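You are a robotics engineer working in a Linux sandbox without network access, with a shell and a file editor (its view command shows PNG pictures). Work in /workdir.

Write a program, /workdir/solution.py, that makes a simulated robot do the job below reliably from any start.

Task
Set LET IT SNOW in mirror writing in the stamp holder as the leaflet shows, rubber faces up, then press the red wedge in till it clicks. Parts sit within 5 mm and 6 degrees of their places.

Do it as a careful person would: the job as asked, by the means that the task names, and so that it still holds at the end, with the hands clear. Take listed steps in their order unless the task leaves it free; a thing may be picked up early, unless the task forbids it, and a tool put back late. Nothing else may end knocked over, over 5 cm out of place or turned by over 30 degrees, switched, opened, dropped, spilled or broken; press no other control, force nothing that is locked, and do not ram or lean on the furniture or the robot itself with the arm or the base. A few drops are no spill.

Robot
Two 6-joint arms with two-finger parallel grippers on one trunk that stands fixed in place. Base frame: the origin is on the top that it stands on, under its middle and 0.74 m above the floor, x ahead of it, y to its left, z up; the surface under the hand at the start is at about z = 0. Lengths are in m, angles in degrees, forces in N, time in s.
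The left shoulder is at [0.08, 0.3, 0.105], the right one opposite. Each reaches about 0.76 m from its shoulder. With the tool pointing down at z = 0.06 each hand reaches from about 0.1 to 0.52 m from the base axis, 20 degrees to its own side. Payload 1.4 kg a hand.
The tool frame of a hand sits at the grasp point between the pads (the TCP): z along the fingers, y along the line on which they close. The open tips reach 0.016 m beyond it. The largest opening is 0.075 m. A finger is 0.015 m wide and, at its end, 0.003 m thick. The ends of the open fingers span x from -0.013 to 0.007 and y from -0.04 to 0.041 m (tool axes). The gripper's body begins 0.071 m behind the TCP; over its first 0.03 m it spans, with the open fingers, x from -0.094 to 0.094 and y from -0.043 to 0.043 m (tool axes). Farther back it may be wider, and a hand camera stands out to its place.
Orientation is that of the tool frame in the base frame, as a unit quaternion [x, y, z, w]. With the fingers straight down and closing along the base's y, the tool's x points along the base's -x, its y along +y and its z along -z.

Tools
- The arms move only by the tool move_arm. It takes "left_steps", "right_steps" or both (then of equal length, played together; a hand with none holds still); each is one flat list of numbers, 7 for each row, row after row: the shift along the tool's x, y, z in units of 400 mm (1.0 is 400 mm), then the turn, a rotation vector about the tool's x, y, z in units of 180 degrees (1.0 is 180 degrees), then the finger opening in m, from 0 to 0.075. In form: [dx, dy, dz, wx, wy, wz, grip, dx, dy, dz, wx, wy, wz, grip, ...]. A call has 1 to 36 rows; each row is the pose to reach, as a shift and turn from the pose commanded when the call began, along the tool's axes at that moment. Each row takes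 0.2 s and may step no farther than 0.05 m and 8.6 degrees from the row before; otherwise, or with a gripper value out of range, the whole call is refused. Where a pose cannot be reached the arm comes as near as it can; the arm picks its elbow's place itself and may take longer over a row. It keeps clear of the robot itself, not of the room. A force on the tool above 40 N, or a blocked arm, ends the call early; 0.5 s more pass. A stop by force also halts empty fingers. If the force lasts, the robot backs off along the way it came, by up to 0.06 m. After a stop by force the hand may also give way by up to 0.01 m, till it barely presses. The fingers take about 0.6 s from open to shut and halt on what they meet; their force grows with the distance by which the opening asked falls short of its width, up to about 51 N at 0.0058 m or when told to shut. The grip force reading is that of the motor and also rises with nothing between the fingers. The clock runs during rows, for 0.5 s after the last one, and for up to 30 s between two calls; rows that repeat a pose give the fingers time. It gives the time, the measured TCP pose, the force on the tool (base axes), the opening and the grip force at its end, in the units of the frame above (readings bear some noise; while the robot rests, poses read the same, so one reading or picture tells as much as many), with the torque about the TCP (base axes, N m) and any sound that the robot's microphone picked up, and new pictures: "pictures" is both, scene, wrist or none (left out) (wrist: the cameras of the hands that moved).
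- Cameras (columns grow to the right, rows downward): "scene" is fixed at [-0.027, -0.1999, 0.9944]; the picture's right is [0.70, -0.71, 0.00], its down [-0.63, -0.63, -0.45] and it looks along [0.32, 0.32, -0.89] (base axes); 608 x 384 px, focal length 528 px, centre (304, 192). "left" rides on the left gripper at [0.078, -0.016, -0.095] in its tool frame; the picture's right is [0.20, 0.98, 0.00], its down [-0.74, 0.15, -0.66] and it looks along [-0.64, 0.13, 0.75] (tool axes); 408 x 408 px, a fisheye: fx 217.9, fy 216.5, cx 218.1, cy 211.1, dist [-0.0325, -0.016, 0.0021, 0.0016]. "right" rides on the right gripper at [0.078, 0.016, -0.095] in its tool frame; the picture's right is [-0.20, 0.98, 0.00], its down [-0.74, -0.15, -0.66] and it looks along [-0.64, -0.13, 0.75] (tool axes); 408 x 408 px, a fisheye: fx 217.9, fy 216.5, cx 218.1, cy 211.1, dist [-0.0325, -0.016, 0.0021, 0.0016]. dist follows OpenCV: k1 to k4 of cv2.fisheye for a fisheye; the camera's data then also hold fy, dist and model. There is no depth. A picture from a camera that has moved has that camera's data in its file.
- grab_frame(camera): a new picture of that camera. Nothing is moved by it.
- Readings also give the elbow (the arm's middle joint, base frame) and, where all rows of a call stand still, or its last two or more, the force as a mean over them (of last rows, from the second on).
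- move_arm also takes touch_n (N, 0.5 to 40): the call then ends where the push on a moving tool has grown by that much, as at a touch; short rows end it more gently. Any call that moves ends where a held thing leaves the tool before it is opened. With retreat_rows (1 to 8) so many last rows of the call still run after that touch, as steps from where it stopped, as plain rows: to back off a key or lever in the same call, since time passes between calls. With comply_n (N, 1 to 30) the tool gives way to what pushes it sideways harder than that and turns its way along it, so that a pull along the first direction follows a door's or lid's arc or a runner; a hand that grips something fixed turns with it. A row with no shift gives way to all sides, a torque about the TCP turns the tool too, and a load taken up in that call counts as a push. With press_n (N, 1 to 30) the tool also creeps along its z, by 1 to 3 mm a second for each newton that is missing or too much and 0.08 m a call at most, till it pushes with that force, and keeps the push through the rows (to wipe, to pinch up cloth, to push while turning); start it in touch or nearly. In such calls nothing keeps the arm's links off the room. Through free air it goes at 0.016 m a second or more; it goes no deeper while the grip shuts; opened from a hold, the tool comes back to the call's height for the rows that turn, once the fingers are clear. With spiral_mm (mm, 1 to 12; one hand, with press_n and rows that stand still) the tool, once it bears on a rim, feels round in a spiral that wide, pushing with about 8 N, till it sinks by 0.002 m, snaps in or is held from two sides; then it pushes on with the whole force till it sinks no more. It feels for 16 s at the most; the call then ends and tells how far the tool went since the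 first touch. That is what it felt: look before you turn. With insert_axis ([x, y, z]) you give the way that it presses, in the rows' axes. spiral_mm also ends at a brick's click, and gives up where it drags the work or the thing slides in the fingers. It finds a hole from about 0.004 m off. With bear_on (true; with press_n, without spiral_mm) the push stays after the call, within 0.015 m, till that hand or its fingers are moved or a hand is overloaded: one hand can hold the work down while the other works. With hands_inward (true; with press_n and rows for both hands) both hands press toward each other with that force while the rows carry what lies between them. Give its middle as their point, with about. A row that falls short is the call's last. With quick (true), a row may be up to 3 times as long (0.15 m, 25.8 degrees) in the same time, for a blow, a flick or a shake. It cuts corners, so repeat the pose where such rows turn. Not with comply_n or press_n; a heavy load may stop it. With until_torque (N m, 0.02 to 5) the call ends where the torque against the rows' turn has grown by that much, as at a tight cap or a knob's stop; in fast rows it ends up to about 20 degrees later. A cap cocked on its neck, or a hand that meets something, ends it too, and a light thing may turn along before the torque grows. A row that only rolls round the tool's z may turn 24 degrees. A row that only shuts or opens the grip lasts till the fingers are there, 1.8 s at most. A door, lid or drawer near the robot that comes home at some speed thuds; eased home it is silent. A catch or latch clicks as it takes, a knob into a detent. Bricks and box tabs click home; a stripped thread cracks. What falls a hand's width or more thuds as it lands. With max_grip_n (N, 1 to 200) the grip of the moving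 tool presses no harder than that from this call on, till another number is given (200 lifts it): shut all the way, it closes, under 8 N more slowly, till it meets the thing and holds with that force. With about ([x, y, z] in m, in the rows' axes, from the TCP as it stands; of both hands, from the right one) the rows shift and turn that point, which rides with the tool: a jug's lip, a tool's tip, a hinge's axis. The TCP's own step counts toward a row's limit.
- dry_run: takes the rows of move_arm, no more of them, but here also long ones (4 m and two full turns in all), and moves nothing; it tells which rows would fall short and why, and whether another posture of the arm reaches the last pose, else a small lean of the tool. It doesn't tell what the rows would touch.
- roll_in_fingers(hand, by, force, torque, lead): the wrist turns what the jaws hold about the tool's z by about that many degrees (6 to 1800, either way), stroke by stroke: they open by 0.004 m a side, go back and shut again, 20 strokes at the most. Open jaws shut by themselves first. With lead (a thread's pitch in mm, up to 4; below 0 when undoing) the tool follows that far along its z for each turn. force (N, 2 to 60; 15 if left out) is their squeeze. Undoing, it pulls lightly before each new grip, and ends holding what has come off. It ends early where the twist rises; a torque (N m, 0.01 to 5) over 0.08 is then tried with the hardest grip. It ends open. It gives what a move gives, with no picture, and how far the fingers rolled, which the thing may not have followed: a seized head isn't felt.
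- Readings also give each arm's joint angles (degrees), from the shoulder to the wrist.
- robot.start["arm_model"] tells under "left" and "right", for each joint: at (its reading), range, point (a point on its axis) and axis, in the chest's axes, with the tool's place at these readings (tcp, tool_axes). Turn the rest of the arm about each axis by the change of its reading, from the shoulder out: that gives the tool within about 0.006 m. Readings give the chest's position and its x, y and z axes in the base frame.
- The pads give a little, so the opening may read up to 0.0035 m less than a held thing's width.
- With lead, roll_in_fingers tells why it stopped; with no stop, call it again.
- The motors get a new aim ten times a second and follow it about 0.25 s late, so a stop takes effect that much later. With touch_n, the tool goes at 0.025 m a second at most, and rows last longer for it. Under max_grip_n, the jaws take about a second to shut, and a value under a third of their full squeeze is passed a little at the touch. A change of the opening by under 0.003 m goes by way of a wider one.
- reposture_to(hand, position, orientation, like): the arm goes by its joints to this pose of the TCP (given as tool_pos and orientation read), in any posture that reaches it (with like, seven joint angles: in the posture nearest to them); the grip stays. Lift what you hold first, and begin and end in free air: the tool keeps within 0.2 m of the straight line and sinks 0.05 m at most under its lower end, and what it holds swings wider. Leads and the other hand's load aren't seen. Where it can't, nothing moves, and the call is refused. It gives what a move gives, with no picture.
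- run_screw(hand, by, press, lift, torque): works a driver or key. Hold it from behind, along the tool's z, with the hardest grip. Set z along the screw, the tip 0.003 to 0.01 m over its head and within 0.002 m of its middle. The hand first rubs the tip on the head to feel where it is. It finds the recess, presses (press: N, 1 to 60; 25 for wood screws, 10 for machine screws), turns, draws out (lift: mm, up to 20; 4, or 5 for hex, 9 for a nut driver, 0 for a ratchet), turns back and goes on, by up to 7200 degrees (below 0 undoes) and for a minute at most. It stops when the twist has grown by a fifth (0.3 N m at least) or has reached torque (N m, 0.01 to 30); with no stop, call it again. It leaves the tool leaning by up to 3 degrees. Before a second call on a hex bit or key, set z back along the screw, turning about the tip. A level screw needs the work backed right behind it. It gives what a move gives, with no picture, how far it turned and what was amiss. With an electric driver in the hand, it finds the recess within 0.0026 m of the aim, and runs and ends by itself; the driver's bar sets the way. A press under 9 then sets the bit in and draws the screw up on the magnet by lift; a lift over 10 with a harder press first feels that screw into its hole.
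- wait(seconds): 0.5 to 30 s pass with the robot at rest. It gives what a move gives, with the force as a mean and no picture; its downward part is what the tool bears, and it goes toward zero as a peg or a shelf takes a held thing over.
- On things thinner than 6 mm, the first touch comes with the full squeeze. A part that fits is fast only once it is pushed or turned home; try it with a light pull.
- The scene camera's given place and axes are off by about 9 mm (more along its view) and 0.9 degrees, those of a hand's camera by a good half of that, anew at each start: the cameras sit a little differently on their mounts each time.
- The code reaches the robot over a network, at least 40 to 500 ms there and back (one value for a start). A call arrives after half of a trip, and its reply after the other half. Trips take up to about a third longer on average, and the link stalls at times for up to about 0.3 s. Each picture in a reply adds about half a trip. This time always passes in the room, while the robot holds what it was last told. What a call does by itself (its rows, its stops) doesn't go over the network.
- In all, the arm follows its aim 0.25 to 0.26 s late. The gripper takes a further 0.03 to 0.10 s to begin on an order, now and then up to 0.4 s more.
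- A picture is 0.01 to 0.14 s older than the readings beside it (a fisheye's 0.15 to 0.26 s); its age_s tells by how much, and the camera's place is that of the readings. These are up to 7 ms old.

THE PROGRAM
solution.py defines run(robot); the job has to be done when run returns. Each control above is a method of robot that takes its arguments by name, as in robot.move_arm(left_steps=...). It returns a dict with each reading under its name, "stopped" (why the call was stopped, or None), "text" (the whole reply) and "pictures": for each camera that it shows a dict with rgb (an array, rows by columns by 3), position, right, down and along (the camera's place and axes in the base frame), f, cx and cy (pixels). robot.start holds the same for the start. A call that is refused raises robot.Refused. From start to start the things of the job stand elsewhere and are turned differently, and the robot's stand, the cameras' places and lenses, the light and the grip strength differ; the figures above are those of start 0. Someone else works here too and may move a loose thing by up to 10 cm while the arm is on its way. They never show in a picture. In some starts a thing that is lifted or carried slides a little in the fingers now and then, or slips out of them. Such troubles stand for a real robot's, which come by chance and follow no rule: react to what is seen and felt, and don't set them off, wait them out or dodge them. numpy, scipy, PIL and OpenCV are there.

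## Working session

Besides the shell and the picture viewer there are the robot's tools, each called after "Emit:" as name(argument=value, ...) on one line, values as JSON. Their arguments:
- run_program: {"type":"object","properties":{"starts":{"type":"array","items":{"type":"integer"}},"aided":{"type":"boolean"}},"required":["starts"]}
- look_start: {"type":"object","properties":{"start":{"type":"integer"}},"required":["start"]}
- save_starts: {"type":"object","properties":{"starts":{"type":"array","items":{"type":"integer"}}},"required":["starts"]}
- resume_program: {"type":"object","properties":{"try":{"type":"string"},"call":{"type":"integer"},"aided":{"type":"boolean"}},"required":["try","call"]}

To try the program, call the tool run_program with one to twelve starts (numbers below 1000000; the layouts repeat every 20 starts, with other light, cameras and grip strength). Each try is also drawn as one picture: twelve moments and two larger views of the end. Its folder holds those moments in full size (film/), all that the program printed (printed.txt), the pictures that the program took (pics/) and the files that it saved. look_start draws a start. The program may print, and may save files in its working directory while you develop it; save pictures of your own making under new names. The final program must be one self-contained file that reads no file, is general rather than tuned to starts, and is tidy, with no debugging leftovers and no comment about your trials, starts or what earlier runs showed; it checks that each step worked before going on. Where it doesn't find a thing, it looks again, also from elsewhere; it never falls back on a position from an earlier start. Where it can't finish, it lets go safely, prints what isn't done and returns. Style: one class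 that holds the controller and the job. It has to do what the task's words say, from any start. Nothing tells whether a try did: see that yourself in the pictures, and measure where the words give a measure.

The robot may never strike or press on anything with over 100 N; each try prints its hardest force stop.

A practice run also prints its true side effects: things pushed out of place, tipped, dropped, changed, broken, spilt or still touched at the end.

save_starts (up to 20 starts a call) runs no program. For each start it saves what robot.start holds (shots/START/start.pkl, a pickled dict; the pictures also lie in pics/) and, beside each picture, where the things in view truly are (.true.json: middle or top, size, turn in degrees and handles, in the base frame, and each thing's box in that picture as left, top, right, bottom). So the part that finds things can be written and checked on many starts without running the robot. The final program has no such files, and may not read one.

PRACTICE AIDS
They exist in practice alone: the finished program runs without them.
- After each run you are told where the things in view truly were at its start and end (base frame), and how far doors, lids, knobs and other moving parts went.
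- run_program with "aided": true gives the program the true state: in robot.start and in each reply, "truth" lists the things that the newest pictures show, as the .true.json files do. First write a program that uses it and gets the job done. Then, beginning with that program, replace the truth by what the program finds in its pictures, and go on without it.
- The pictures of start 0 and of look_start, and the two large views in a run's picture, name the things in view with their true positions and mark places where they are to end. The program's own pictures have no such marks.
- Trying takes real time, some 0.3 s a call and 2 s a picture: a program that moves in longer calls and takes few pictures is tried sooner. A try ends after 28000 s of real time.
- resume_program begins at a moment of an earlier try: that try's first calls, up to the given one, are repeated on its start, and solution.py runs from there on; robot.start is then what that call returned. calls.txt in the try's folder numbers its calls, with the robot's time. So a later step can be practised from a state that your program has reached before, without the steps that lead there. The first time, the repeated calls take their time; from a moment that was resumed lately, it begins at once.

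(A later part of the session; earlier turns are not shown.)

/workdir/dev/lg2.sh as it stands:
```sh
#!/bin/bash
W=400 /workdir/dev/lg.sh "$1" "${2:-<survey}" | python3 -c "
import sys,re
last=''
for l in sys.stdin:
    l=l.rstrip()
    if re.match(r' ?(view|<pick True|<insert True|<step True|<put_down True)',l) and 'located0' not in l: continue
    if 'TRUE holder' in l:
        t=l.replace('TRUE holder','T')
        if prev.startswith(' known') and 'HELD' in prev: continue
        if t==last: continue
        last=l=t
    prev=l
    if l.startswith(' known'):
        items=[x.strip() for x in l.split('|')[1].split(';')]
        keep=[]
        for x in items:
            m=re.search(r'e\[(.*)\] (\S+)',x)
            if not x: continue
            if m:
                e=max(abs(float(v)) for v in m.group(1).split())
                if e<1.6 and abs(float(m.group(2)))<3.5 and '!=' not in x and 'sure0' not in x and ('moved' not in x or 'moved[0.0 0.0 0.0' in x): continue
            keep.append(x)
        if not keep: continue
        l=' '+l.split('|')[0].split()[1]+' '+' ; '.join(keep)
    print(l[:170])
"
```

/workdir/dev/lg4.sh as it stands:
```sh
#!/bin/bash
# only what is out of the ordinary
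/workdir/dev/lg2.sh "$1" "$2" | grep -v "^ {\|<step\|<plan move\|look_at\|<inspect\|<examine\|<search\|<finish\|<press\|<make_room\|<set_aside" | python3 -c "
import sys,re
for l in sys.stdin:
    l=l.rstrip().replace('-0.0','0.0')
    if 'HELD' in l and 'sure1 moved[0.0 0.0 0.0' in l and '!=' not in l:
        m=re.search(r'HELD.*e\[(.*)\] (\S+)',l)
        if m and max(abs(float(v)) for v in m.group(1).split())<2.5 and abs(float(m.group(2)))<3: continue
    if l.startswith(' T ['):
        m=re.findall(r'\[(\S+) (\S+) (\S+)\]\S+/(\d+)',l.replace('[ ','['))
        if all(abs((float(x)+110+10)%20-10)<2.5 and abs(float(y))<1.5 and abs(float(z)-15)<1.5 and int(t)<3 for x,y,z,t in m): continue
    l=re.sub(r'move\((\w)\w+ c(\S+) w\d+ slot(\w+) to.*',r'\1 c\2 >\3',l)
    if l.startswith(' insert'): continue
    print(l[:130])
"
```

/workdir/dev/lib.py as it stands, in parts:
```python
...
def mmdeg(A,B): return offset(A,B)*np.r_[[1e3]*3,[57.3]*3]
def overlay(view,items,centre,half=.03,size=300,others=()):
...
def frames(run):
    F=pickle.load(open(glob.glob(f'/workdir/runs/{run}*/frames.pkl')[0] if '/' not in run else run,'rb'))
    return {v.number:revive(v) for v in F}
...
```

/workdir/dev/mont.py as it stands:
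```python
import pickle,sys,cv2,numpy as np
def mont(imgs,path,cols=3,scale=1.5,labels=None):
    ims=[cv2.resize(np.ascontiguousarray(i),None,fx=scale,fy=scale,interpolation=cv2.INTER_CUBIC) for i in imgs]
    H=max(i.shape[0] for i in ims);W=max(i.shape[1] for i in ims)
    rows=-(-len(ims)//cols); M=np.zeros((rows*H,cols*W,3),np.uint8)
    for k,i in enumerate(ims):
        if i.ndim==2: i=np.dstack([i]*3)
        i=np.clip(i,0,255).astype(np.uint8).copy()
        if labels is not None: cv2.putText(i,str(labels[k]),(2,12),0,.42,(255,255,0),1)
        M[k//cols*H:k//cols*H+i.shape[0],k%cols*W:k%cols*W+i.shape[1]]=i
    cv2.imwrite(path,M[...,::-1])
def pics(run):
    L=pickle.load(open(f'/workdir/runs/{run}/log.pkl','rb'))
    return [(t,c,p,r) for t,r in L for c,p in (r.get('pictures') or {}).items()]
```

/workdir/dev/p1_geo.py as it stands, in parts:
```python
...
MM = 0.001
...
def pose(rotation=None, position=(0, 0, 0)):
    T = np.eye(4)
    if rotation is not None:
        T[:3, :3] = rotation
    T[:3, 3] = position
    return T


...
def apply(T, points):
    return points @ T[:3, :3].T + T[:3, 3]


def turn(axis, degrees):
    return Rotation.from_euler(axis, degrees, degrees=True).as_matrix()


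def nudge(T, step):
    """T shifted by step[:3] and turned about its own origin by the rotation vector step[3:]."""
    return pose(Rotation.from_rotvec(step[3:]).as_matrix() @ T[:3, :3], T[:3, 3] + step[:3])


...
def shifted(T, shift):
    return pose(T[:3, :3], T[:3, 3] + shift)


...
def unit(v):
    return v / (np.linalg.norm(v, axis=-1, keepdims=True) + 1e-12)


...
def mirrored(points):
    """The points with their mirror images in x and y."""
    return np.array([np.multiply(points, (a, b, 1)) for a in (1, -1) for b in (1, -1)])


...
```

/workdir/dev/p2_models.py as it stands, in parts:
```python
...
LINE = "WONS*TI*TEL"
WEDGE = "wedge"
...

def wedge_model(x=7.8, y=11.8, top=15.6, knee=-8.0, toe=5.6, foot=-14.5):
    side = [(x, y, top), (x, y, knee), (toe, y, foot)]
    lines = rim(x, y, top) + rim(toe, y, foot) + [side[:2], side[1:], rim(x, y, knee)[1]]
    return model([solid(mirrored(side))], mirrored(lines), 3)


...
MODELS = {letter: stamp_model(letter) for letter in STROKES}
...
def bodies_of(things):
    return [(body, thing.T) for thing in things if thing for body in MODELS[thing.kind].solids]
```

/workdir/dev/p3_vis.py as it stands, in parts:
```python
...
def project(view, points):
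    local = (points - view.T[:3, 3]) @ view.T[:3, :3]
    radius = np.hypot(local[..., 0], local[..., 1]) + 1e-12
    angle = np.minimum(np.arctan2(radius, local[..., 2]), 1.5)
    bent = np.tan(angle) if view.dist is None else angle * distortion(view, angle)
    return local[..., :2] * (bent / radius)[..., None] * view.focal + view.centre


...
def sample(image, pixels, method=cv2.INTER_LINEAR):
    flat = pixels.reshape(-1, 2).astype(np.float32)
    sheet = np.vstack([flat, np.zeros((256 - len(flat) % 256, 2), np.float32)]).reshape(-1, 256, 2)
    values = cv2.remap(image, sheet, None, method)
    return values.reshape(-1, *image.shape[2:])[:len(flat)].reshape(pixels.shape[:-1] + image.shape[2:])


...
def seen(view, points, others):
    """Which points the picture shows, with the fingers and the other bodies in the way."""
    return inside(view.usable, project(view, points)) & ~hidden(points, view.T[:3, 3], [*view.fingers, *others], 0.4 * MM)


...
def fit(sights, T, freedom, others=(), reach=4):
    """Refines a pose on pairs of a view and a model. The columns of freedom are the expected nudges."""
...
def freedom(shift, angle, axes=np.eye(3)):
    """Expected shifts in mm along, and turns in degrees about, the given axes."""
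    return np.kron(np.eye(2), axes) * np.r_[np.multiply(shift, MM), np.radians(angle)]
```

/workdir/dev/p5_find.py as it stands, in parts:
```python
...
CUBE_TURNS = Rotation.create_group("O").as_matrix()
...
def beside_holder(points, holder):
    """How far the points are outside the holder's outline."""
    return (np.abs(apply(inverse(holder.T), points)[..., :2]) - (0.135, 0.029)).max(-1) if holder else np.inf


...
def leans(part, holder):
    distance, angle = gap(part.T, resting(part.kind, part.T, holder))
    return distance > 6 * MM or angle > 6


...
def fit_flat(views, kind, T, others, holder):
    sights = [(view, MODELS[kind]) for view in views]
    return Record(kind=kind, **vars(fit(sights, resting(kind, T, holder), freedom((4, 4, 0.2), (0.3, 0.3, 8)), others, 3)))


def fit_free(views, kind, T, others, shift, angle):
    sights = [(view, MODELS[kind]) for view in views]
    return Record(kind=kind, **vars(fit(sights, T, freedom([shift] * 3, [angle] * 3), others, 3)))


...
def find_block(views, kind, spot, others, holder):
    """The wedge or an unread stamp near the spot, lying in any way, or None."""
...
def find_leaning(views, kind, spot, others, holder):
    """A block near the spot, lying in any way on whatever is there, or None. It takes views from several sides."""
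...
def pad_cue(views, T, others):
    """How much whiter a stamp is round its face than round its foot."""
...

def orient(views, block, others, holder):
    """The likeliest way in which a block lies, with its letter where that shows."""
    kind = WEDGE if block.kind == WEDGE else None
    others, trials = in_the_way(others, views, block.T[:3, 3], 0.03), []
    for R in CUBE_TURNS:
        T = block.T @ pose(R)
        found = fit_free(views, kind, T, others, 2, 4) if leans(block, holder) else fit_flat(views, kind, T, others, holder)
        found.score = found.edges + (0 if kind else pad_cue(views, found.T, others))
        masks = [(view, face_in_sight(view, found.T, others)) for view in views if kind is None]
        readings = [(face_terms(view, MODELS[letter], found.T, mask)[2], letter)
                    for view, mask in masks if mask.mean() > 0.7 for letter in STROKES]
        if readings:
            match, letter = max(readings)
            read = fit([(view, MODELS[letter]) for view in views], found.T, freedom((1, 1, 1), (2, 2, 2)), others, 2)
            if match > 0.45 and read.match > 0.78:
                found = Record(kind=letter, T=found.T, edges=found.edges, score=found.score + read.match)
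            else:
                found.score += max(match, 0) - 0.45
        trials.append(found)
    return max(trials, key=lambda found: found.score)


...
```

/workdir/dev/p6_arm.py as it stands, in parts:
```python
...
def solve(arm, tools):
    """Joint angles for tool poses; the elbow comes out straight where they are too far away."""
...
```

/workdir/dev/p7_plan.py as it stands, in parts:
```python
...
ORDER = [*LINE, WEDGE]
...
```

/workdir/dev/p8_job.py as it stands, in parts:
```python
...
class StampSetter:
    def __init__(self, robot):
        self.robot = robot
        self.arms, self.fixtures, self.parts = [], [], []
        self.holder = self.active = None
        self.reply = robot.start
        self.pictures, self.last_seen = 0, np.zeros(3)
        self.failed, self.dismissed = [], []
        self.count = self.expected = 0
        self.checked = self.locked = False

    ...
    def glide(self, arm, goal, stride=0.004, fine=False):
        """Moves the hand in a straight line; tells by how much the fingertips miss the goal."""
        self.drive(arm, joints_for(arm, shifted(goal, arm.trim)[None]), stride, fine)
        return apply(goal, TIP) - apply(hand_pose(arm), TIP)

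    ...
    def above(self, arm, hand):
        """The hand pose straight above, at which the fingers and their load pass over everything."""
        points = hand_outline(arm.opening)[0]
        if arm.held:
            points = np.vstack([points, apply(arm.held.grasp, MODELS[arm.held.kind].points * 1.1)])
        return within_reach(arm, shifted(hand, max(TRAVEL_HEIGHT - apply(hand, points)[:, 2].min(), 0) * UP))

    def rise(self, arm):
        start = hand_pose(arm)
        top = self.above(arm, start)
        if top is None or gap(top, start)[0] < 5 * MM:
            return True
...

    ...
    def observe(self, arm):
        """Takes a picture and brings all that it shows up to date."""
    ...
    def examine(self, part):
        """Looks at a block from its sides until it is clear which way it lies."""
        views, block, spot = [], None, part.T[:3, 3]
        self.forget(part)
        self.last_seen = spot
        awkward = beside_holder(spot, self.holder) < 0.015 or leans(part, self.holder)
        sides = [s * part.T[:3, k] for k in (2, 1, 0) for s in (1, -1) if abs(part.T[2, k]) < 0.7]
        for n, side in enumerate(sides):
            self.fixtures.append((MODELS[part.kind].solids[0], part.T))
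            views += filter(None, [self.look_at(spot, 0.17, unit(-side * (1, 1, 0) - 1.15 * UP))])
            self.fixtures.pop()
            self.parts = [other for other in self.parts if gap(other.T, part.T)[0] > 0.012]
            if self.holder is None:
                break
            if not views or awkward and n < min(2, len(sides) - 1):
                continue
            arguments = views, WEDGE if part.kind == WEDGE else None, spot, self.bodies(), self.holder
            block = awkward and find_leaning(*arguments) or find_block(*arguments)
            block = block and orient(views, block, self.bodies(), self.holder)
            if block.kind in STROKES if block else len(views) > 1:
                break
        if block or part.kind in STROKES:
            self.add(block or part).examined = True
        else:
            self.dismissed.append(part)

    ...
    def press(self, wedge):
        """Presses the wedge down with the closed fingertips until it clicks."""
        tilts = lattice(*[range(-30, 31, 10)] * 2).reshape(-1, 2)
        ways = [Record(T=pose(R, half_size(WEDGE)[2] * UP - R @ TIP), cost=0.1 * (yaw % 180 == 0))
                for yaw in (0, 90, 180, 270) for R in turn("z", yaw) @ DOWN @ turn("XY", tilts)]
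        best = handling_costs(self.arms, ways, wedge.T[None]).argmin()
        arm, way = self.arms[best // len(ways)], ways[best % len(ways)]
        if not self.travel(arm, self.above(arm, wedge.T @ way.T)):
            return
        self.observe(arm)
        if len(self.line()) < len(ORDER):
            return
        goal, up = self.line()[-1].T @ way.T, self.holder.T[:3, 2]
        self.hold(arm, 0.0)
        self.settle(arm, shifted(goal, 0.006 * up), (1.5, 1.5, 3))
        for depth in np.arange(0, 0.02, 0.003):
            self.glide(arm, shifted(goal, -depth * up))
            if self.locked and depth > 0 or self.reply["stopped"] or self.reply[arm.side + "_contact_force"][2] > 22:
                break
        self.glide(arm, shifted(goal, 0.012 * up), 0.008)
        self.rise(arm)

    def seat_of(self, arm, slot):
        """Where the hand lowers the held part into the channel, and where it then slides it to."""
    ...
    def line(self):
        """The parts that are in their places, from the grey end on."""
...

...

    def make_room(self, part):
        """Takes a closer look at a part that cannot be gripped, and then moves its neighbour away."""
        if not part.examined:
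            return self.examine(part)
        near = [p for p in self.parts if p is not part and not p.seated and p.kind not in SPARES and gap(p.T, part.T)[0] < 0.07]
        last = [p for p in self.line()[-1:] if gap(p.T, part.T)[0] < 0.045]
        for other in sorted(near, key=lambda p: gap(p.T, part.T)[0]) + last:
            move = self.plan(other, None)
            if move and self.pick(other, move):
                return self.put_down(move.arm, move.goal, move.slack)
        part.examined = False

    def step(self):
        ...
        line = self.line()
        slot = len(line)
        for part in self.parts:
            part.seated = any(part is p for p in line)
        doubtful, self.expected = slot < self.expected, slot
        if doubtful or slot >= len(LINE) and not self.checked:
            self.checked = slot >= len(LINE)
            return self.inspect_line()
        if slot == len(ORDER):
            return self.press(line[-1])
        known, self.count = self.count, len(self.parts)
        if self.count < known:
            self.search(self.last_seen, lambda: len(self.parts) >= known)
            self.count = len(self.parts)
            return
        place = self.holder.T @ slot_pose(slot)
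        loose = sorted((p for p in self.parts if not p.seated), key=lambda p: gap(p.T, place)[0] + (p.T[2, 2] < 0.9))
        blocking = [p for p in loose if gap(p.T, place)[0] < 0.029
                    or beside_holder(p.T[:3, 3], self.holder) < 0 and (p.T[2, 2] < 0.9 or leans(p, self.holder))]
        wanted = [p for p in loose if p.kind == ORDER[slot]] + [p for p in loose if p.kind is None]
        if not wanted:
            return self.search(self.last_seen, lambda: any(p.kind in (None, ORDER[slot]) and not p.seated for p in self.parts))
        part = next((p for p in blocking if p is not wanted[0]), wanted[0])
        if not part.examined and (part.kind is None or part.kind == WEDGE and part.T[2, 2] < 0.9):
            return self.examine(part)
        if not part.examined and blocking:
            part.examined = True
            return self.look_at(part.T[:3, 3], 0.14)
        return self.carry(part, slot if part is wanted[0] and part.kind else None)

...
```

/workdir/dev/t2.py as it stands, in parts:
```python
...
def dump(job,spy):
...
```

View /workdir/v/a.png

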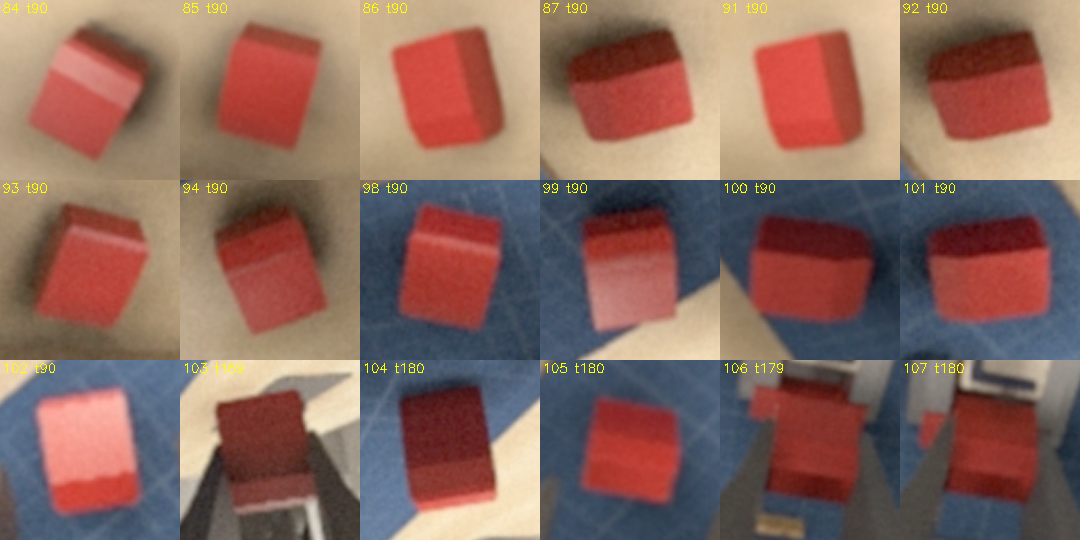

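```bash
cd /workdir/dev; cat > g2.py <<'EOF'
from lib import *
F=frames('032_start12')
def redness(rgb): return (rgb[...,0]-rgb[...,1])/(rgb[...,0]+rgb[...,1]+20)
def outline_miss(view,shape,T):
    c=project(view,apply(T,shape.solids[0].corners)); E=ConvexHull(c).equations
    lo,hi=np.floor(c.min(0)-4).astype(int),np.ceil(c.max(0)+5).astype(int)
    px=view.pixels[lo[1]:hi[1],lo[0]:hi[0]]; d=(px@E[:,:2].T+E[:,2]).max(-1)
    red=redness(view.image[lo[1]:hi[1],lo[0]:hi[0]])
    ins=np.median(red[(d<-1.5)&(d>-4)]); out=np.median(red[(d>2)&(d<4)])
    p=np.clip((red-out)/(ins-out)*2-.5,0,1)
    return (np.abs(p-np.clip(.5-d/2,0,1))*(np.abs(d)<4)).sum()
ims=[]
for ns in ([84,85,86,87],[91,92,93,94],[98,99,100,101],[104],[105],[104,105]):
    V=[F[n] for n in ns]; t=[t for t in V[0].truth if t[0]==WEDGE][0]
    b=find_block(V,WEDGE,t[1][:3,3],[],None); out=[]
    for R in CUBE_TURNS:
        f=fit_flat(V,WEDGE,b.T@pose(R),[],None); out.append((round(f.edges,3),np.round(f.T[:3,2],1),[round(outline_miss(v,MODELS[WEDGE],f.T)) for v in V],f))
    out.sort(key=lambda o:-o[0]); print(ns)
    for o in out[:4]: print('   ',*o[:3],sum(o[2]),((o[3].T-t[1])[:3,3]*1e3).round(1))
    if ns[0] in(91,98):
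        a=out[0][3]; b=[o[3] for o in out if o[3].T[:3,2]@a.T[:3,2]<-.9][0]
        for f in (a,b): ims+=[overlay(v,[(MODELS[WEDGE],f.T)],t[1][:3,3],.024,230) for v in V]
mont(ims,'../v/a.png',4,1,['']*len(ims))
EOF
python g2.py
```

```text
[84, 85, 86, 87]
    0.532 [-0.2 -1.  -0. ] [93, 104, 107, 81] 385 [ 0.2 -0.3 -0.1]
    0.532 [-0.2 -1.  -0. ] [93, 105, 108, 82] 388 [ 0.2 -0.4 -0.1]
    0.456 [ 0.2  1.  -0. ] [181, 98, 102, 86] 467 [ 0.  -1.5 -0.1]
    0.455 [ 0.2  1.  -0. ] [181, 98, 102, 86] 467 [ 0.  -1.5 -0.1]
[91, 92, 93, 94]
    0.414 [-1.   0.2  0. ] [287, 305, 311, 308] 1211 [ 3.4 -3.9 -0.3]
    0.414 [-1.   0.2  0. ] [287, 305, 311, 308] 1211 [ 3.4 -3.9 -0.3]
    0.241 [ 1.  -0.2 -0. ] [342, 363, 367, 354] 1426 [ 3.  -3.9 -0.1]
    0.24 [ 1.  -0.2 -0. ] [343, 362, 367, 353] 1425 [ 2.9 -3.9 -0.1]
[98, 99, 100, 101]
    0.38 [ 0.5  0.9 -0. ] [122, 157, 164, 174] 617 [-0.8 -1.4 -0. ]
    0.379 [ 0.5  0.9 -0. ] [122, 157, 164, 174] 617 [-0.8 -1.4 -0. ]
    0.372 [-0.5 -0.9 -0. ] [131, 190, 149, 148] 618 [-0.1 -0.   0. ]
    0.372 [-0.5 -0.9 -0. ] [131, 190, 149, 148] 618 [-0.1 -0.   0. ]
[104]
    0.546 [0.9 0.3 0. ] [316] 316 [-8.4  2.5 -4. ]
    0.545 [0.9 0.3 0. ] [315] 315 [-8.4  2.5 -4. ]
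    0.429 [-0.9 -0.3 -0. ] [326] 326 [-6.9  3.1 -4. ]
    0.428 [-0.9 -0.3 -0. ] [327] 327 [-6.9  3.1 -4. ]
[105]
    0.693 [-0.  0.  1.] [80] 80 [-2.  -1.3  0. ]
    0.693 [-0.  0.  1.] [80] 80 [-2.  -1.3  0. ]
    0.534 [ 0. -0. -1.] [132] 132 [-0.4 -0.5  0. ]
    0.534 [ 0. -0. -1.] [133] 133 [-0.4 -0.5  0. ]
[104, 105]
    0.505 [-0.  0.  1.] [290, 83] 373 [-2.3 -1.2  0.1]
    0.504 [-0.  0.  1.] [290, 83] 373 [-2.3 -1.2  0.1]
    0.502 [ 0. -0. -1.] [81, 130] 211 [-0.6 -0.2  0.1]
    0.501 [ 0. -0. -1.] [81, 130] 211 [-0.6 -0.2  0.1]
```

View /workdir/v/a.png

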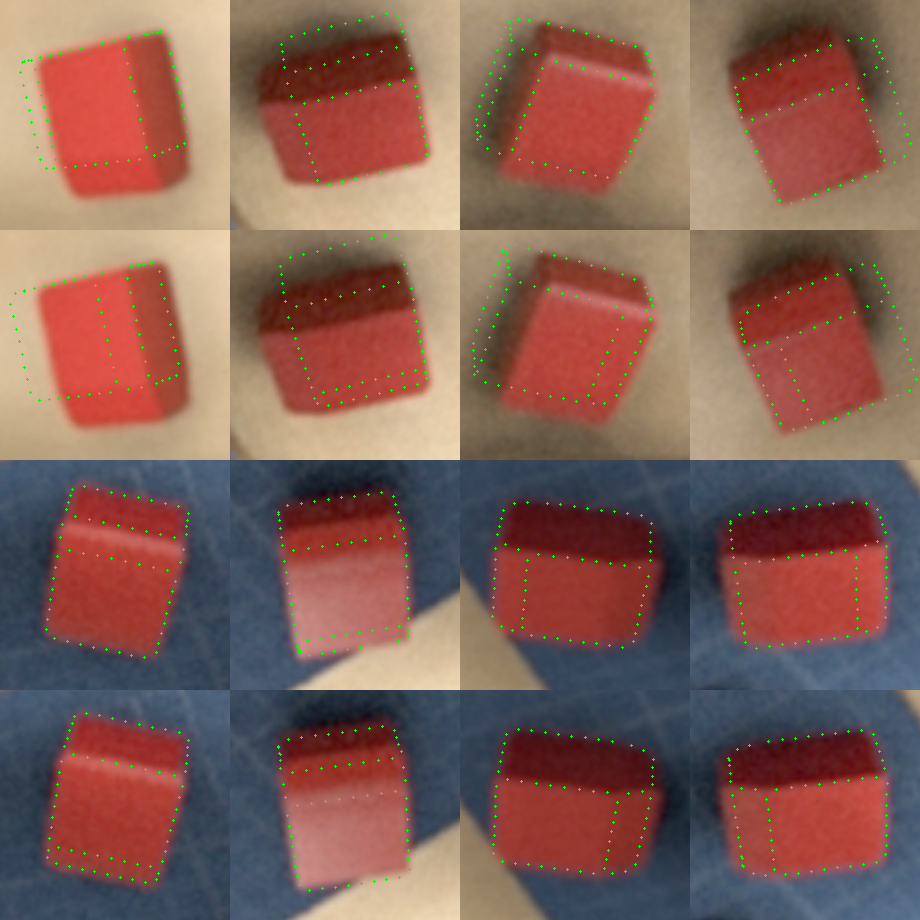

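```bash
cd /workdir/dev; cat > g3.py <<'EOF'
from lib import *
from scipy.optimize import least_squares
F=frames('032_start12')
def redness(rgb): return (rgb[...,0]-rgb[...,1])/(rgb[...,0]+rgb[...,1]+20)
def contour(view,c):
    p=project(view,c).round().astype(int); r=34
    red=redness(view.image[p[1]-r:p[1]+r,p[0]-r:p[0]+r])
    up=cv2.resize(red,None,fx=4,fy=4,interpolation=cv2.INTER_CUBIC)
    ins=np.median(red[red>.25]); out=np.median(red[red<.15])
    # local mid level
    hi=cv2.dilate(up,np.ones((21,21))); lo=cv2.erode(up,np.ones((21,21)))
    m=((up>(hi+lo)/2)&(hi-lo>.12)&(up>.08)|(up>.3)).astype(np.uint8)
    C=max(cv2.findContours(m,cv2.RETR_EXTERNAL,cv2.CHAIN_APPROX_NONE)[0],key=len)[:,0]
    return ((C+.5)/4-.5+p-r)[::4]
def corners(m):
    x,y,top,knee,toe,foot,ty=m
    return mirrored([(x,y,top),(x,y,knee),(toe,ty,foot)]).reshape(-1,3)*MM
def miss(view,C,T,m):
    E=ConvexHull(project(view,apply(T,corners(m)))).equations
    return (C@E[:,:2].T+E[:,2]).max(1)
sets=[([84,85,86,87],(-.2,-1,0)),([91,92,93,94],(-.2,-1,0)),([98,99,100,101,102],(-.5,-.9,0))]
m0=np.array([7.8,11.8,15.6,-8,5.6,-14.5,11.8])
data=[]
for ns,z in sets:
    V=[F[n] for n in ns]; t=[t for t in V[0].truth if t[0]==WEDGE][0][1]; Cs=[contour(v,t[:3,3]) for v in V]
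    best=[]
    for yaw in range(0,360,30):
        T0=pose(turn('z',yaw)@turn('y',90),t[:3,3])
        f=lambda s:np.concatenate([miss(v,C,nudge(T0,np.r_[s[0]*MM,s[1]*MM,0,0,0,s[2]/20]),m0) for v,C in zip(V,Cs)])
        r=least_squares(f,np.zeros(3),diff_step=None,x_scale=1); s=r.x; best.append((r.cost,nudge(T0,np.r_[s[0]*MM,s[1]*MM,0,0,0,s[2]/20])))
    best.sort(key=lambda b:b[0]); print(ns,[(round(b[0]),b[1][:2,2].round(1)) for b in best[:5]])
    data+=[(v,C,best[0][1]) for v,C in zip(V,Cs)]
def f(p):
    m=p[:7]; out=[]
    for i,(v,C,T) in enumerate(data):
        s=p[7+3*i:10+3*i]; out+=[miss(v,C,nudge(T,np.r_[s[0]*MM*v.T[:3,0]+s[1]*MM*v.T[:3,1],0,0,s[2]/57]),m),s*(1,1,1)]
    return np.concatenate(out)
r=least_squares(f,np.r_[m0,np.zeros(3*len(data))],loss='soft_l1',f_scale=.5); print(r.x[:7],np.sqrt(np.mean(r.fun**2)))
pickle.dump([(v.number,T) for v,C,T in data],open('/tmp/wd.pkl','wb'))
ims=[]
for i,(v,C,T) in enumerate(data):
    s=r.x[7+3*i:10+3*i]; x,y,top,knee,toe,foot,ty=r.x[:7]
    ims.append(overlay(v,[(wedge_model(x,y,top,knee,toe,foot),nudge(T,np.r_[s[0]*MM*v.T[:3,0]+s[1]*MM*v.T[:3,1],0,0,s[2]/57]))],T[:3,3],.024,200))
mont(ims,'../v/a.png',5,1,['']*len(ims))
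EOF
python g3.py
```

```text
[84, 85, 86, 87] [(106, array([-0.2, -1. ])), (106, array([-0.2, -1. ])), (106, array([-0.2, -1. ])), (106, array([-0.2, -1. ])), (216, array([0.2, 1. ]))]
[91, 92, 93, 94] [(107, array([-0.2, -1. ])), (107, array([-0.2, -1. ])), (107, array([-0.2, -1. ])), (107, array([-0.2, -1. ])), (152, array([0.2, 1. ]))]
[98, 99, 100, 101, 102] [(751, array([-0.5, -0.9])), (751, array([-0.5, -0.9])), (751, array([-0.5, -0.9])), (826, array([0.5, 0.9])), (826, array([0.5, 0.9]))]
[  6.98  12.4   15.17 -10.12   4.1  -16.6   11.03] 0.803259533181612
```

View /workdir/v/a.png

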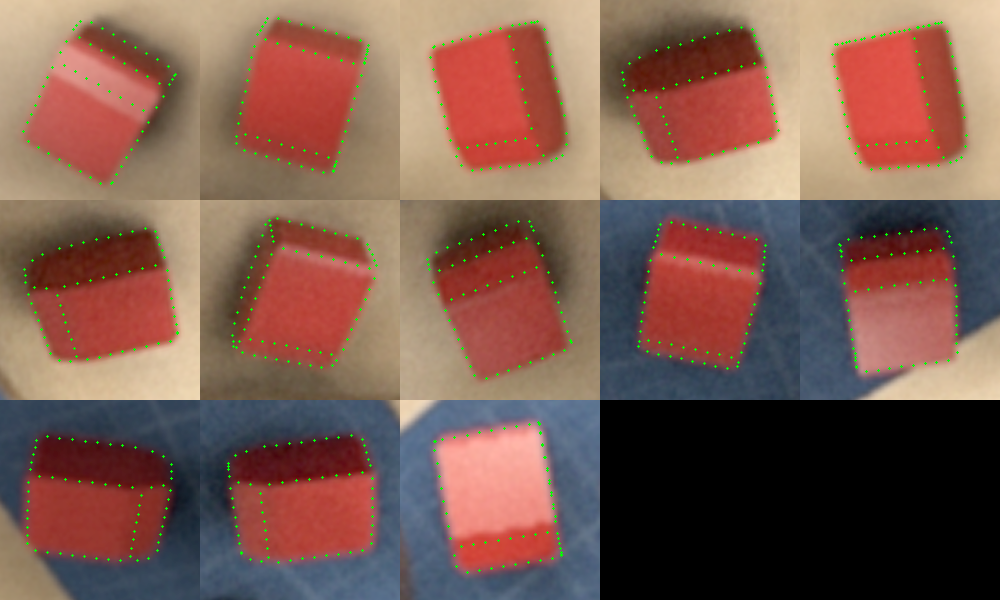

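```bash
cd /workdir/dev; cat > g4.py <<'EOF'
from lib import *
def red_view(view):
    r,g,_=np.moveaxis(view.image,-1,0); red=cv2.GaussianBlur((r-g)/(r+g+20),(0,0),0.6)
    gx,gy=cv2.Sobel(red,-1,1,0)/8,cv2.Sobel(red,-1,0,1)/8
    return red,np.dstack([gx*gx,gx*gy,gy*gy])
def outline_misfit(view,T,others,shape):
    r,g,_=np.moveaxis(view.image,-1,0); red=((r-g)/(r+g+20)).clip(0.05,0.3)
    centre=project(view,T[:3,3]); corners=project(view,apply(T,shape.solids[0].corners)); hull=ConvexHull(corners).equations
    ways=np.c_[np.cos(a:=np.arange(0,2*np.pi,0.06)),np.sin(a)]
    slope=ways@hull[:,:2].T; reach=np.where(slope>0,-(centre@hull[:,:2].T+hull[:,2])/np.maximum(slope,1e-9),np.inf)
    normals=hull[reach.argmin(1),:2]; px=centre+ways*reach.min(1)[:,None]
    steps=np.arange(-6,6.1,.5)
    prof=sample(red,px[:,None]+steps[:,None]*normals[:,None])
    lo,hi=np.median(prof[:,-3:],1),prof[:,:12].max(1)
    ok=hi-lo>.12
    miss=(((prof-lo[:,None])/(hi-lo+1e-6)[:,None]).clip(0,1)>.5).cumsum(1).argmax(1)*.5-6
    A=np.c_[normals,np.ones(len(px)),np.cross(np.c_[px-centre,0*a],np.c_[normals,0*a])[:,2]/15][ok]; m=miss[ok]; w=np.ones(len(m))
    for _ in range(4):
        res=m-A@np.linalg.solve(A.T@(A*w[:,None])+.5*np.eye(4),A.T@(w*m)); w=1/(1+res**2)
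    return np.log1p(res**2).mean() if ok.sum()>50 else np.nan
if __name__=='__main__':
  cases=[]; F=frames('032_start12')
  for n,T in pickle.load(open('/tmp/wd.pkl','rb')): cases.append(('lying',F[n],T))
  for n in (104,105):
    t=[t for t in F[n].truth if t[0]==WEDGE][0][1]; p=[T for k,T in F[n].parts if k==WEDGE][0]; cases.append(('down',F[n],pose(p[:3,:3]@turn('x',180),t[:3,3])))
  for run in ('032_start0','032_start3','032_start9','032_start4','032_start14'):
    k=0
    for v in frames(run).values():
        t=[t for t in v.truth if t[0]==WEDGE]
        if t and t[0][2]<2 and t[0][1][2,3]<.026 and np.linalg.norm(t[0][1][:3,3]-v.T[:3,3])<.21 and seen(v,apply(t[0][1],MODELS[WEDGE].points*1.3),[]).all() and k<5:
            cases.append(('up',v,t[0][1])); k+=1
  for name,v,T in cases:
    out=[]
    for shape in (MODELS[WEDGE],wedge_model(7.8,11.8,15.7,-8,4.9,-15.8)):
        fs=[fit([(v,shape)],U,freedom((2,2,.3),(.3,.3,4)),[],3) for U in (T,T@pose(turn('y',180)))]
        out+=[f'{fs[0].edges:.2f} {fs[1].edges:.2f}'+(' X' if fs[0].edges<fs[1].edges else '  ')]
    o=[outline_misfit(v,f.T,[],shape) for f in fs]
    side=np.abs(unit(v.T[:3,3]-T[:3,3])@T[:3,:3])
    print(name,v.number,side.round(1),*out,f'outline {o[0]:.2f} {o[1]:.2f}','X' if o[0]>o[1] else '')
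EOF
python g4.py
```

```text
lying 84 [0.8 0.  0.6] 0.59 0.41   0.51 0.40   outline 0.36 0.23 X
lying 85 [0.9 0.1 0.5] 0.64 0.60   0.59 0.53   outline 0.47 0.62 
lying 86 [0.8 0.6 0.1] 0.64 0.55   0.72 0.49   outline 0.17 0.27 
lying 87 [0.7 0.7 0. ] 0.61 0.40   0.76 0.53   outline 0.16 0.34 
lying 91 [0.8 0.6 0.1] 0.64 0.63   0.68 0.46   outline 0.16 0.26 
lying 92 [0.7 0.7 0. ] 0.59 0.43   0.74 0.54   outline 0.16 0.33 
lying 93 [0.8 0.3 0.5] 0.48 0.37   0.44 0.32   outline 0.17 0.32 
lying 94 [0.8 0.  0.6] 0.66 0.44   0.65 0.35   outline 0.34 0.28 X
lying 98 [0.8 0.  0.6] 0.44 0.38   0.49 0.36   outline 0.34 0.45 
lying 99 [0.8 0.  0.6] 0.46 0.44   0.50 0.48   outline 0.32 0.22 X
lying 100 [0.7 0.7 0. ] 0.43 0.37   0.54 0.43   outline 0.28 0.43 
lying 101 [0.7 0.7 0. ] 0.42 0.39   0.57 0.40   outline 0.17 0.40 
lying 102 [1.  0.1 0.1] 0.52 0.46   0.48 0.49 X outline 0.13 0.10 X
down 104 [0.9 0.  0.4] 0.54 0.49   0.69 0.52   outline 0.12 0.15 
down 105 [0.5 0.1 0.9] 0.60 0.69 X 0.64 0.70 X outline 0.21 0.14 X
up 7 [0.3 0.  1. ] 0.79 0.51   0.79 0.54   outline 0.23 0.17 X
up 25 [0.2 0.7 0.7] 0.77 0.44   0.72 0.36   outline 0.08 0.60 
up 46 [0.  0.6 0.8] 0.78 0.52   0.75 0.45   outline 0.16 0.39 
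up 57 [0.7 0.1 0.7] 0.52 0.36   0.53 0.43   outline 0.17 0.34 
up 5 [0.2 0.3 0.9] 0.59 0.42   0.59 0.37   outline 0.09 0.36 
up 15 [0.2 0.6 0.8] 0.67 0.37   0.64 0.32   outline 0.12 0.46 
up 23 [0.3 0.3 0.9] 0.64 0.34   0.62 0.37   outline 0.19 0.39 
up 31 [0.3 0.6 0.8] 0.68 0.37   0.61 0.34   outline 0.15 0.49 
up 54 [0.7 0.5 0.5] 0.61 0.30   0.54 0.38   outline 0.22 0.45 
up 71 [0.3 0.1 1. ] 0.78 0.54   0.80 0.47   outline 0.15 0.16 
up 86 [0.3 0.2 0.9] 0.60 0.39   0.57 0.36   outline 0.13 0.36 
up 115 [0.6 0.1 0.8] 0.59 0.43   0.59 0.41   outline 0.17 0.33 
up 4 [0.1 0.3 1. ] 0.68 0.52   0.68 0.51   outline 0.15 0.32 
up 15 [0.3 0.7 0.7] 0.68 0.34   0.64 0.33   outline 0.38 0.63 
up 17 [0.2 0.1 1. ] 0.69 0.43   0.71 0.42   outline 0.11 0.17 
up 19 [0.3 0.6 0.8] 0.68 0.39   0.64 0.33   outline 0.27 0.60 
up 20 [0.3 0.6 0.8] 0.70 0.34   0.66 0.32   outline 0.21 0.56 
```

```bash
cd /workdir/dev; python - <<'EOF'
def sub(f,*pairs):
    s=open(f).read()
    for a,b in pairs:
        assert s.count(a)==1,(f,a,s.count(a))
        s=s.replace(a,b)
    open(f,'w').write(s)
sub('p2_models.py',("top=15.6, knee=-8.0, toe=5.6, foot=-14.5","top=15.6, knee=-8.0, toe=5.0, foot=-15.6"))
sub('p5_find.py',
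('''def orient(''','''def toe_cue(views, T, others):
    """How well the wedge's outline suits those pictures, each taken by itself, that show its taper."""
    weights = [abs(unit(view.T[:3, 3] - T[:3, 3]) @ T[:3, 1]) + 0.05 for view in views]
    return 2 * np.average([fit_free([view], WEDGE, T, others, 1, 1).edges for view in views], weights=weights)


def orient('''),
("found.edges + (0 if kind else pad_cue(views, found.T, others))","found.edges + (toe_cue if kind else pad_cue)(views, found.T, others)"))
sub('p8_job.py',
("awkward = beside_holder(spot, self.holder) < 0.015 or leans(part, self.holder)","awkward = part.kind == WEDGE or beside_holder(spot, self.holder) < 0.015 or leans(part, self.holder)"),
("if not part.examined and (part.kind is None or part.kind == WEDGE and part.T[2, 2] < 0.9):","if not part.examined and part.kind in (None, WEDGE):"),
('''        if slot == len(ORDER):
            return self.press(line[-1])
''','''        if slot == len(ORDER):
            return self.lock(line[-1])
'''),
('''    def make_room(self, part):''','''    def lock(self, wedge):
        """Presses the wedge in. One that will not click is taken to be upside down, and is set anew."""
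        self.presses += self.press(wedge)
        if self.presses >= 3 and not self.locked:
            wedge.T, wedge.examined = wedge.T @ pose(turn("y", 180)), True
            self.presses, self.expected = 0, len(LINE)

    def make_room(self, part):'''),
("self.count = self.expected = 0","self.count = self.expected = self.presses = 0"),
('''"""Presses the wedge down with the closed fingertips until it clicks."""''','''"""Presses the wedge down with the closed fingertips until it clicks. Tells whether it got to press."""'''),
('''self.above(arm, wedge.T @ way.T)):
            return
        self.observe(arm)
        if len(self.line()) < len(ORDER):
            return
''','''self.above(arm, wedge.T @ way.T)):
            return False
        self.observe(arm)
        if len(self.line()) < len(ORDER):
            return False
'''),
('''        self.glide(arm, shifted(goal, 0.012 * up), 0.008)
        self.rise(arm)
''','''        self.glide(arm, shifted(goal, 0.012 * up), 0.008)
        self.rise(arm)
        return True
'''),
)
EOF
cat > g5.py <<'EOF'
from lib import *
F=frames('032_start12'); true=dict(pickle.load(open('/tmp/wd.pkl','rb')))
for ns in ([84,85,86,87],[91,92,93,94],[98,99,100,101]):
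  for k in (3,4):
    V=[F[n] for n in ns[:k]]; things=[Record(kind=k,T=T) for k,T in V[0].parts if k!=WEDGE]; holder=[t for t in things if t.kind=='holder'][0]; others=bodies_of(things)
    t0=time.time(); b=find_leaning(V,WEDGE,true[ns[0]][:3,3]+(.005,.005,0),others,holder); o=orient(V,b,others,holder)
    print(ns[:k],mmdeg(o.T,true[ns[0]])[:3],o.T[:3,2]@true[ns[0]][:3,2],round(o.score,2),leans(b,holder),round(time.time()-t0))
EOF
python g5.py; grep -A22 "pick wedge@\[ 220" ../runs/032_start12/log.txt | grep "#" | tail -4; sed -n '/pick wedge@\[ 220/,/<pick/p' ../runs/032_start12/log.txt | grep "#" | tail -3; for s in 14 0 3 9 4; do echo "== $s"; ./lg4.sh 032_start$s | grep -v "^ [A-Zw*?]* [A-Z*] e\|^ pick.*>[0-9]\|holder e" ; done
```

```text
[84, 85, 86] [-0.32 -0.32 -0.08] 0.9999090979312594 2.05 False 5
[84, 85, 86, 87] [-0.26 -0.39 -0.18] 0.9999326557118455 2.1 False 7
[91, 92, 93] [-0.26 -0.46 -0.3 ] 0.9999912831098919 2.01 False 7
[91, 92, 93, 94] [-0.24 -0.41 -0.33] 0.9999916919195729 2.01 False 8
[98, 99, 100] [-0.3  -0.22 -0.01] 0.9999905698077641 1.58 False 6
[98, 99, 100, 101] [-0.1  -0.18 -0.07] 0.9999473483026682 1.61 False 10
      #393 t913.7 l rows14 F[0. 0. 1.] w35.5 g0 
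      #394 t915.1 l rows4 F[-0.  0.  1.] w35.5 g0 
      #395 t916.8 l rows5 F[-0. -0.  1.] w35.5 g0 
      #396 t918.1 l rows2 F[0. 2. 2.] w23.2 g49 
      #395 t916.8 l rows5 F[-0. -0.  1.] w35.5 g0 
      #396 t918.1 l rows2 F[0. 2. 2.] w23.2 g49 
      #397 t919.7 l rows5 F[-0. -0. -0.] w14.5 g0 
== 14
<survey None 34.4s
 EHN*ISTTAw??WO None!=L e[-0.2 0.2 0. ] 0.1 tilt0
 pick T@[177. 139.3 24. ]/-66/up1.00 l c2.94 >None
 put_down left [60. 40. 24.] 0.006
 examine None@[-286.1 23.4 24. ]/-1/up1.00
 inspect_line
 T [ -0. -60. 21.] 0.0 L[90. 0. 15.]0/0 wedge[111. -0. 17.]0/0
 press wedge@[110.8 -60.1 37. ]/-0/up1.00
finish
 inspect_line
== 0
<survey None 25.2s
 inspect_line
 press wedge@[ -52.8 -184.3 31.1]/-168/up0.99
 HAWONS*TI*TELw wedge e[-0.3 1.7 -1. ] 1.3 tilt7
finish
 inspect_line
== 3
<survey None 31.2s
 **HIATSTEw?WON None!=L e[-2.5 1.8 0. ] -63.3 tilt90
 examine None@[338.5 -29.2 10. ]/91/up0.00
 pick L@[339.7 -30.2 9.8]/-7/up0.00 r c4.03 >None
 put_down right [159.7 -40.5 24. ] 0.006
 inspect_line
 press wedge@[ 93. -109.1 37. ]/-12/up1.00
finish
 inspect_line
 HAWONS*TI*TELw wedge e[-1.7 -0.8 -0. ] 0.6 tilt0
== 9
<survey None 32.3s
 view10 call#28 located0 surprise -0.3 -0.5 -0.3 0.0 0.1 0.0
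 **HAILESOTTw? HELD sure1 moved[0.0 0.0 0.0 0.0 0.0 0.0] W e[0.5 4.3 2.6] -1.1 tilt1
 view11 call#31 located0 surprise 0.2 0.1 -0.2 0.0 0.0 0.1
 view12 call#40 located0 surprise -2.2 -0.5 0.5 0.0 0.5 0.3
 view14 call#53 located0 surprise -0.7 -1.6 -0.5 -0.2 0.2 0.1
 view15 call#56 located0 surprise 0.8 0.9 -0.1 0.1 -0.3 0.1
 view16 call#65 located0 surprise -1.1 -2.0 0.4 -0.2 0.4 0.0
 examine None@[327.7 63.9 15. ]/133/up1.00
 inspect_line
 #121 t311.1 l rows16 F[-0. 0. 0.] w13.9 g0 stopped in row 13 (left hand): the held thing left the tool; the commanded pose is now
 <travel False 0.1s
 <insert False 0.1s
 set_aside left
 search [ 0.9 -130. 96.1] <function StampSetter.step.<lo
 <insert False 0.0s
 search [-75. -86.7 97.2] <function StampSetter.step.<lo
 pick T@[197.1 44.2 24. ]/-32/up1.00 r c2.83 >None
 put_down right [ 60. -20. 24.] 0.006
 inspect_line
 press wedge@[-57.5 -10.7 35.8]/80/up1.00
 HAONWS*TI*TELw wedge e[ 1.2 0.3 -2.2] -0.2 tilt1
finish
 inspect_line
== 4
<survey None 29.3s
 HIA**LSTTNw?W HELD sure1 moved[0.0 0.0 0.0 0.0 0.0 0.0] O e[-0.2 -0.1 -2.6] -0.2 tilt0
 HIA**LTTw?WON HELD sure1 moved[0.0 0.0 0.0 0.0 0.0 0.0] S e[-2.5 0.8 0.1] -0.6 tilt1
 HIA**LTTw?WON HELD sure1 moved[1.1 0.3 2.7 0.0 8.4 0.0] S e[-2.4 0.8 -2.1] -0.1 tilt1
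 <insert False 3.0s
 set_aside left
 HIA**LTTw?WON HELD sure1 moved[0.0 0.0 0.0 0.0 0.0 0.0] S e[-2.1 0.1 -2.7] -0.1 tilt1
 put_down left [-80. 20. 24.] 0.006
 HALTw?WONS*TI None!=E e[-0.7 0.5 -0. ] 1.7 tilt90 ; HELD sure1 moved[0.0 0.0 0.0 0.0 0.0 0.0] * e[-0.4 0.3 -1.8] -0.1 tilt1
 pick T@[308.9 50.1 24. ]/69/up1.00 r c2.78 >None
 put_down right [100. -80. 24.] 0.006
 HALw?WONS*TI*T? T!=* e[19.1 -3.7 -0. ] -3.0 tilt0 ; None!=T e[-0.8 0. 0. ] 1.2 tilt0
 <pick False 1.2s
 examine None@[100.2 -80. 24. ]/121/up1.00
 pick None@[100.4 -80.2 24. ]/119/up1.00 r c1.19 >None
 HALw?WONS*TI*T? None!=E e[-1. -0.9 0. ] -0.5 tilt90 ; None!=T e[-0.6 0. 0. ] 0.1 tilt0
 <pick False 1.1s
 examine None@[100.4 -80. 24. ]/120/up1.00
 pick None@[100.4 -80.1 24. ]/120/up1.00 l c1.19 >None
 HALw?WONS*TI*T? None!=T e[-0.8 -0.1 0. ] 0.7 tilt0
 <pick False 1.3s
 examine None@[100.2 -80.1 24. ]/121/up1.00
 pick None@[100.3 -80.2 24. ]/120/up1.00 l c1.22 >None
 HALw?WONS*TI*T? None!=T e[-0.9 -0.2 0. ] 0.3 tilt0
 <pick False 1.0s
 examine None@[100.1 -80.2 24. ]/120/up1.00
 pick None@[100.4 -80.2 24. ]/119/up1.00 r c1.30 >None
 HALw?WONS*TI*T? None!=T e[-0.6 -0.1 0. ] 1.1 tilt0
 <pick False 1.0s
 examine None@[100.4 -80.1 24. ]/121/up1.00
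 pick None@[100.3 -80.2 24. ]/120/up1.00 r c1.31 >None
 HALw?WONS*TI*T? None!=T e[-0.8 -0.1 0. ] -0.7 tilt0
 <pick False 1.7s
 examine None@[100.2 -80.1 24. ]/119/up1.00
 pick None@[100.4 -80.2 24. ]/120/up1.00 l c1.43 >None
 HALw?WONS*TI*T? None!=T e[-0.9 -0.1 0. ] -1.0 tilt0
 <pick False 1.2s
 examine None@[100.1 -80.1 24. ]/119/up1.00
 pick None@[100.3 -80.2 24. ]/119/up1.00 l c1.46 >None
 HALw?WONS*TI*T? None!=T e[-0.7 -0.2 0. ] 0.0 tilt0
 <pick False 1.0s
 examine None@[100.3 -80.2 24. ]/120/up1.00
 pick None@[100.4 -80.1 24. ]/119/up1.00 r c1.46 >None
 HALw?WONS*TI*T? None!=T e[-0.6 -0.1 0. ] 0.1 tilt0
 <pick False 1.2s
 examine None@[100.4 -80.1 24. ]/120/up1.00
 pick None@[100.2 -80.1 24. ]/120/up1.00 r c1.46 >None
 <pick False 1.9s
 inspect_line
 HALw?WONS*TI*T None!=E e[-0.9 0.5 -0. ] -3.4 tilt90
 search [-47.2 -66.1 36. ] <function StampSetter.step.<lo
 HALw?WONS*TI*T None!=E e[-0.7 0.1 0. ] -1.1 tilt90
 HALw?WONS*TI* None!=E e[-0.1 0.6 -0. ] -1.3 tilt90 ; HELD sure1 moved[0.0 0.0 0.0 0.0 0.0 0.0] T e[ 0.6 0.2 -1.1] 0.2 tilt1
 HALw?WONS*TI*T None!=E e[-0.2 0.7 -0. ] -1.3 tilt90
 examine None@[ -27.2 -183.3 12. ]/3/up0.00
 pick E@[ -27.5 -183.8 12.1]/-176/up0.00 l c5.05 >None
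 put_down left [ 80. -120. 21.] 0.006
 pick E@[ 80.6 -119.7 21. ]/-180/up0.00 r c3.38 >None
 put_down right [ 80. -120. 24.] 0.006
 inspect_line
 press wedge@[ 14.7 -75.5 37. ]/-7/up1.00
finish
 inspect_line
```

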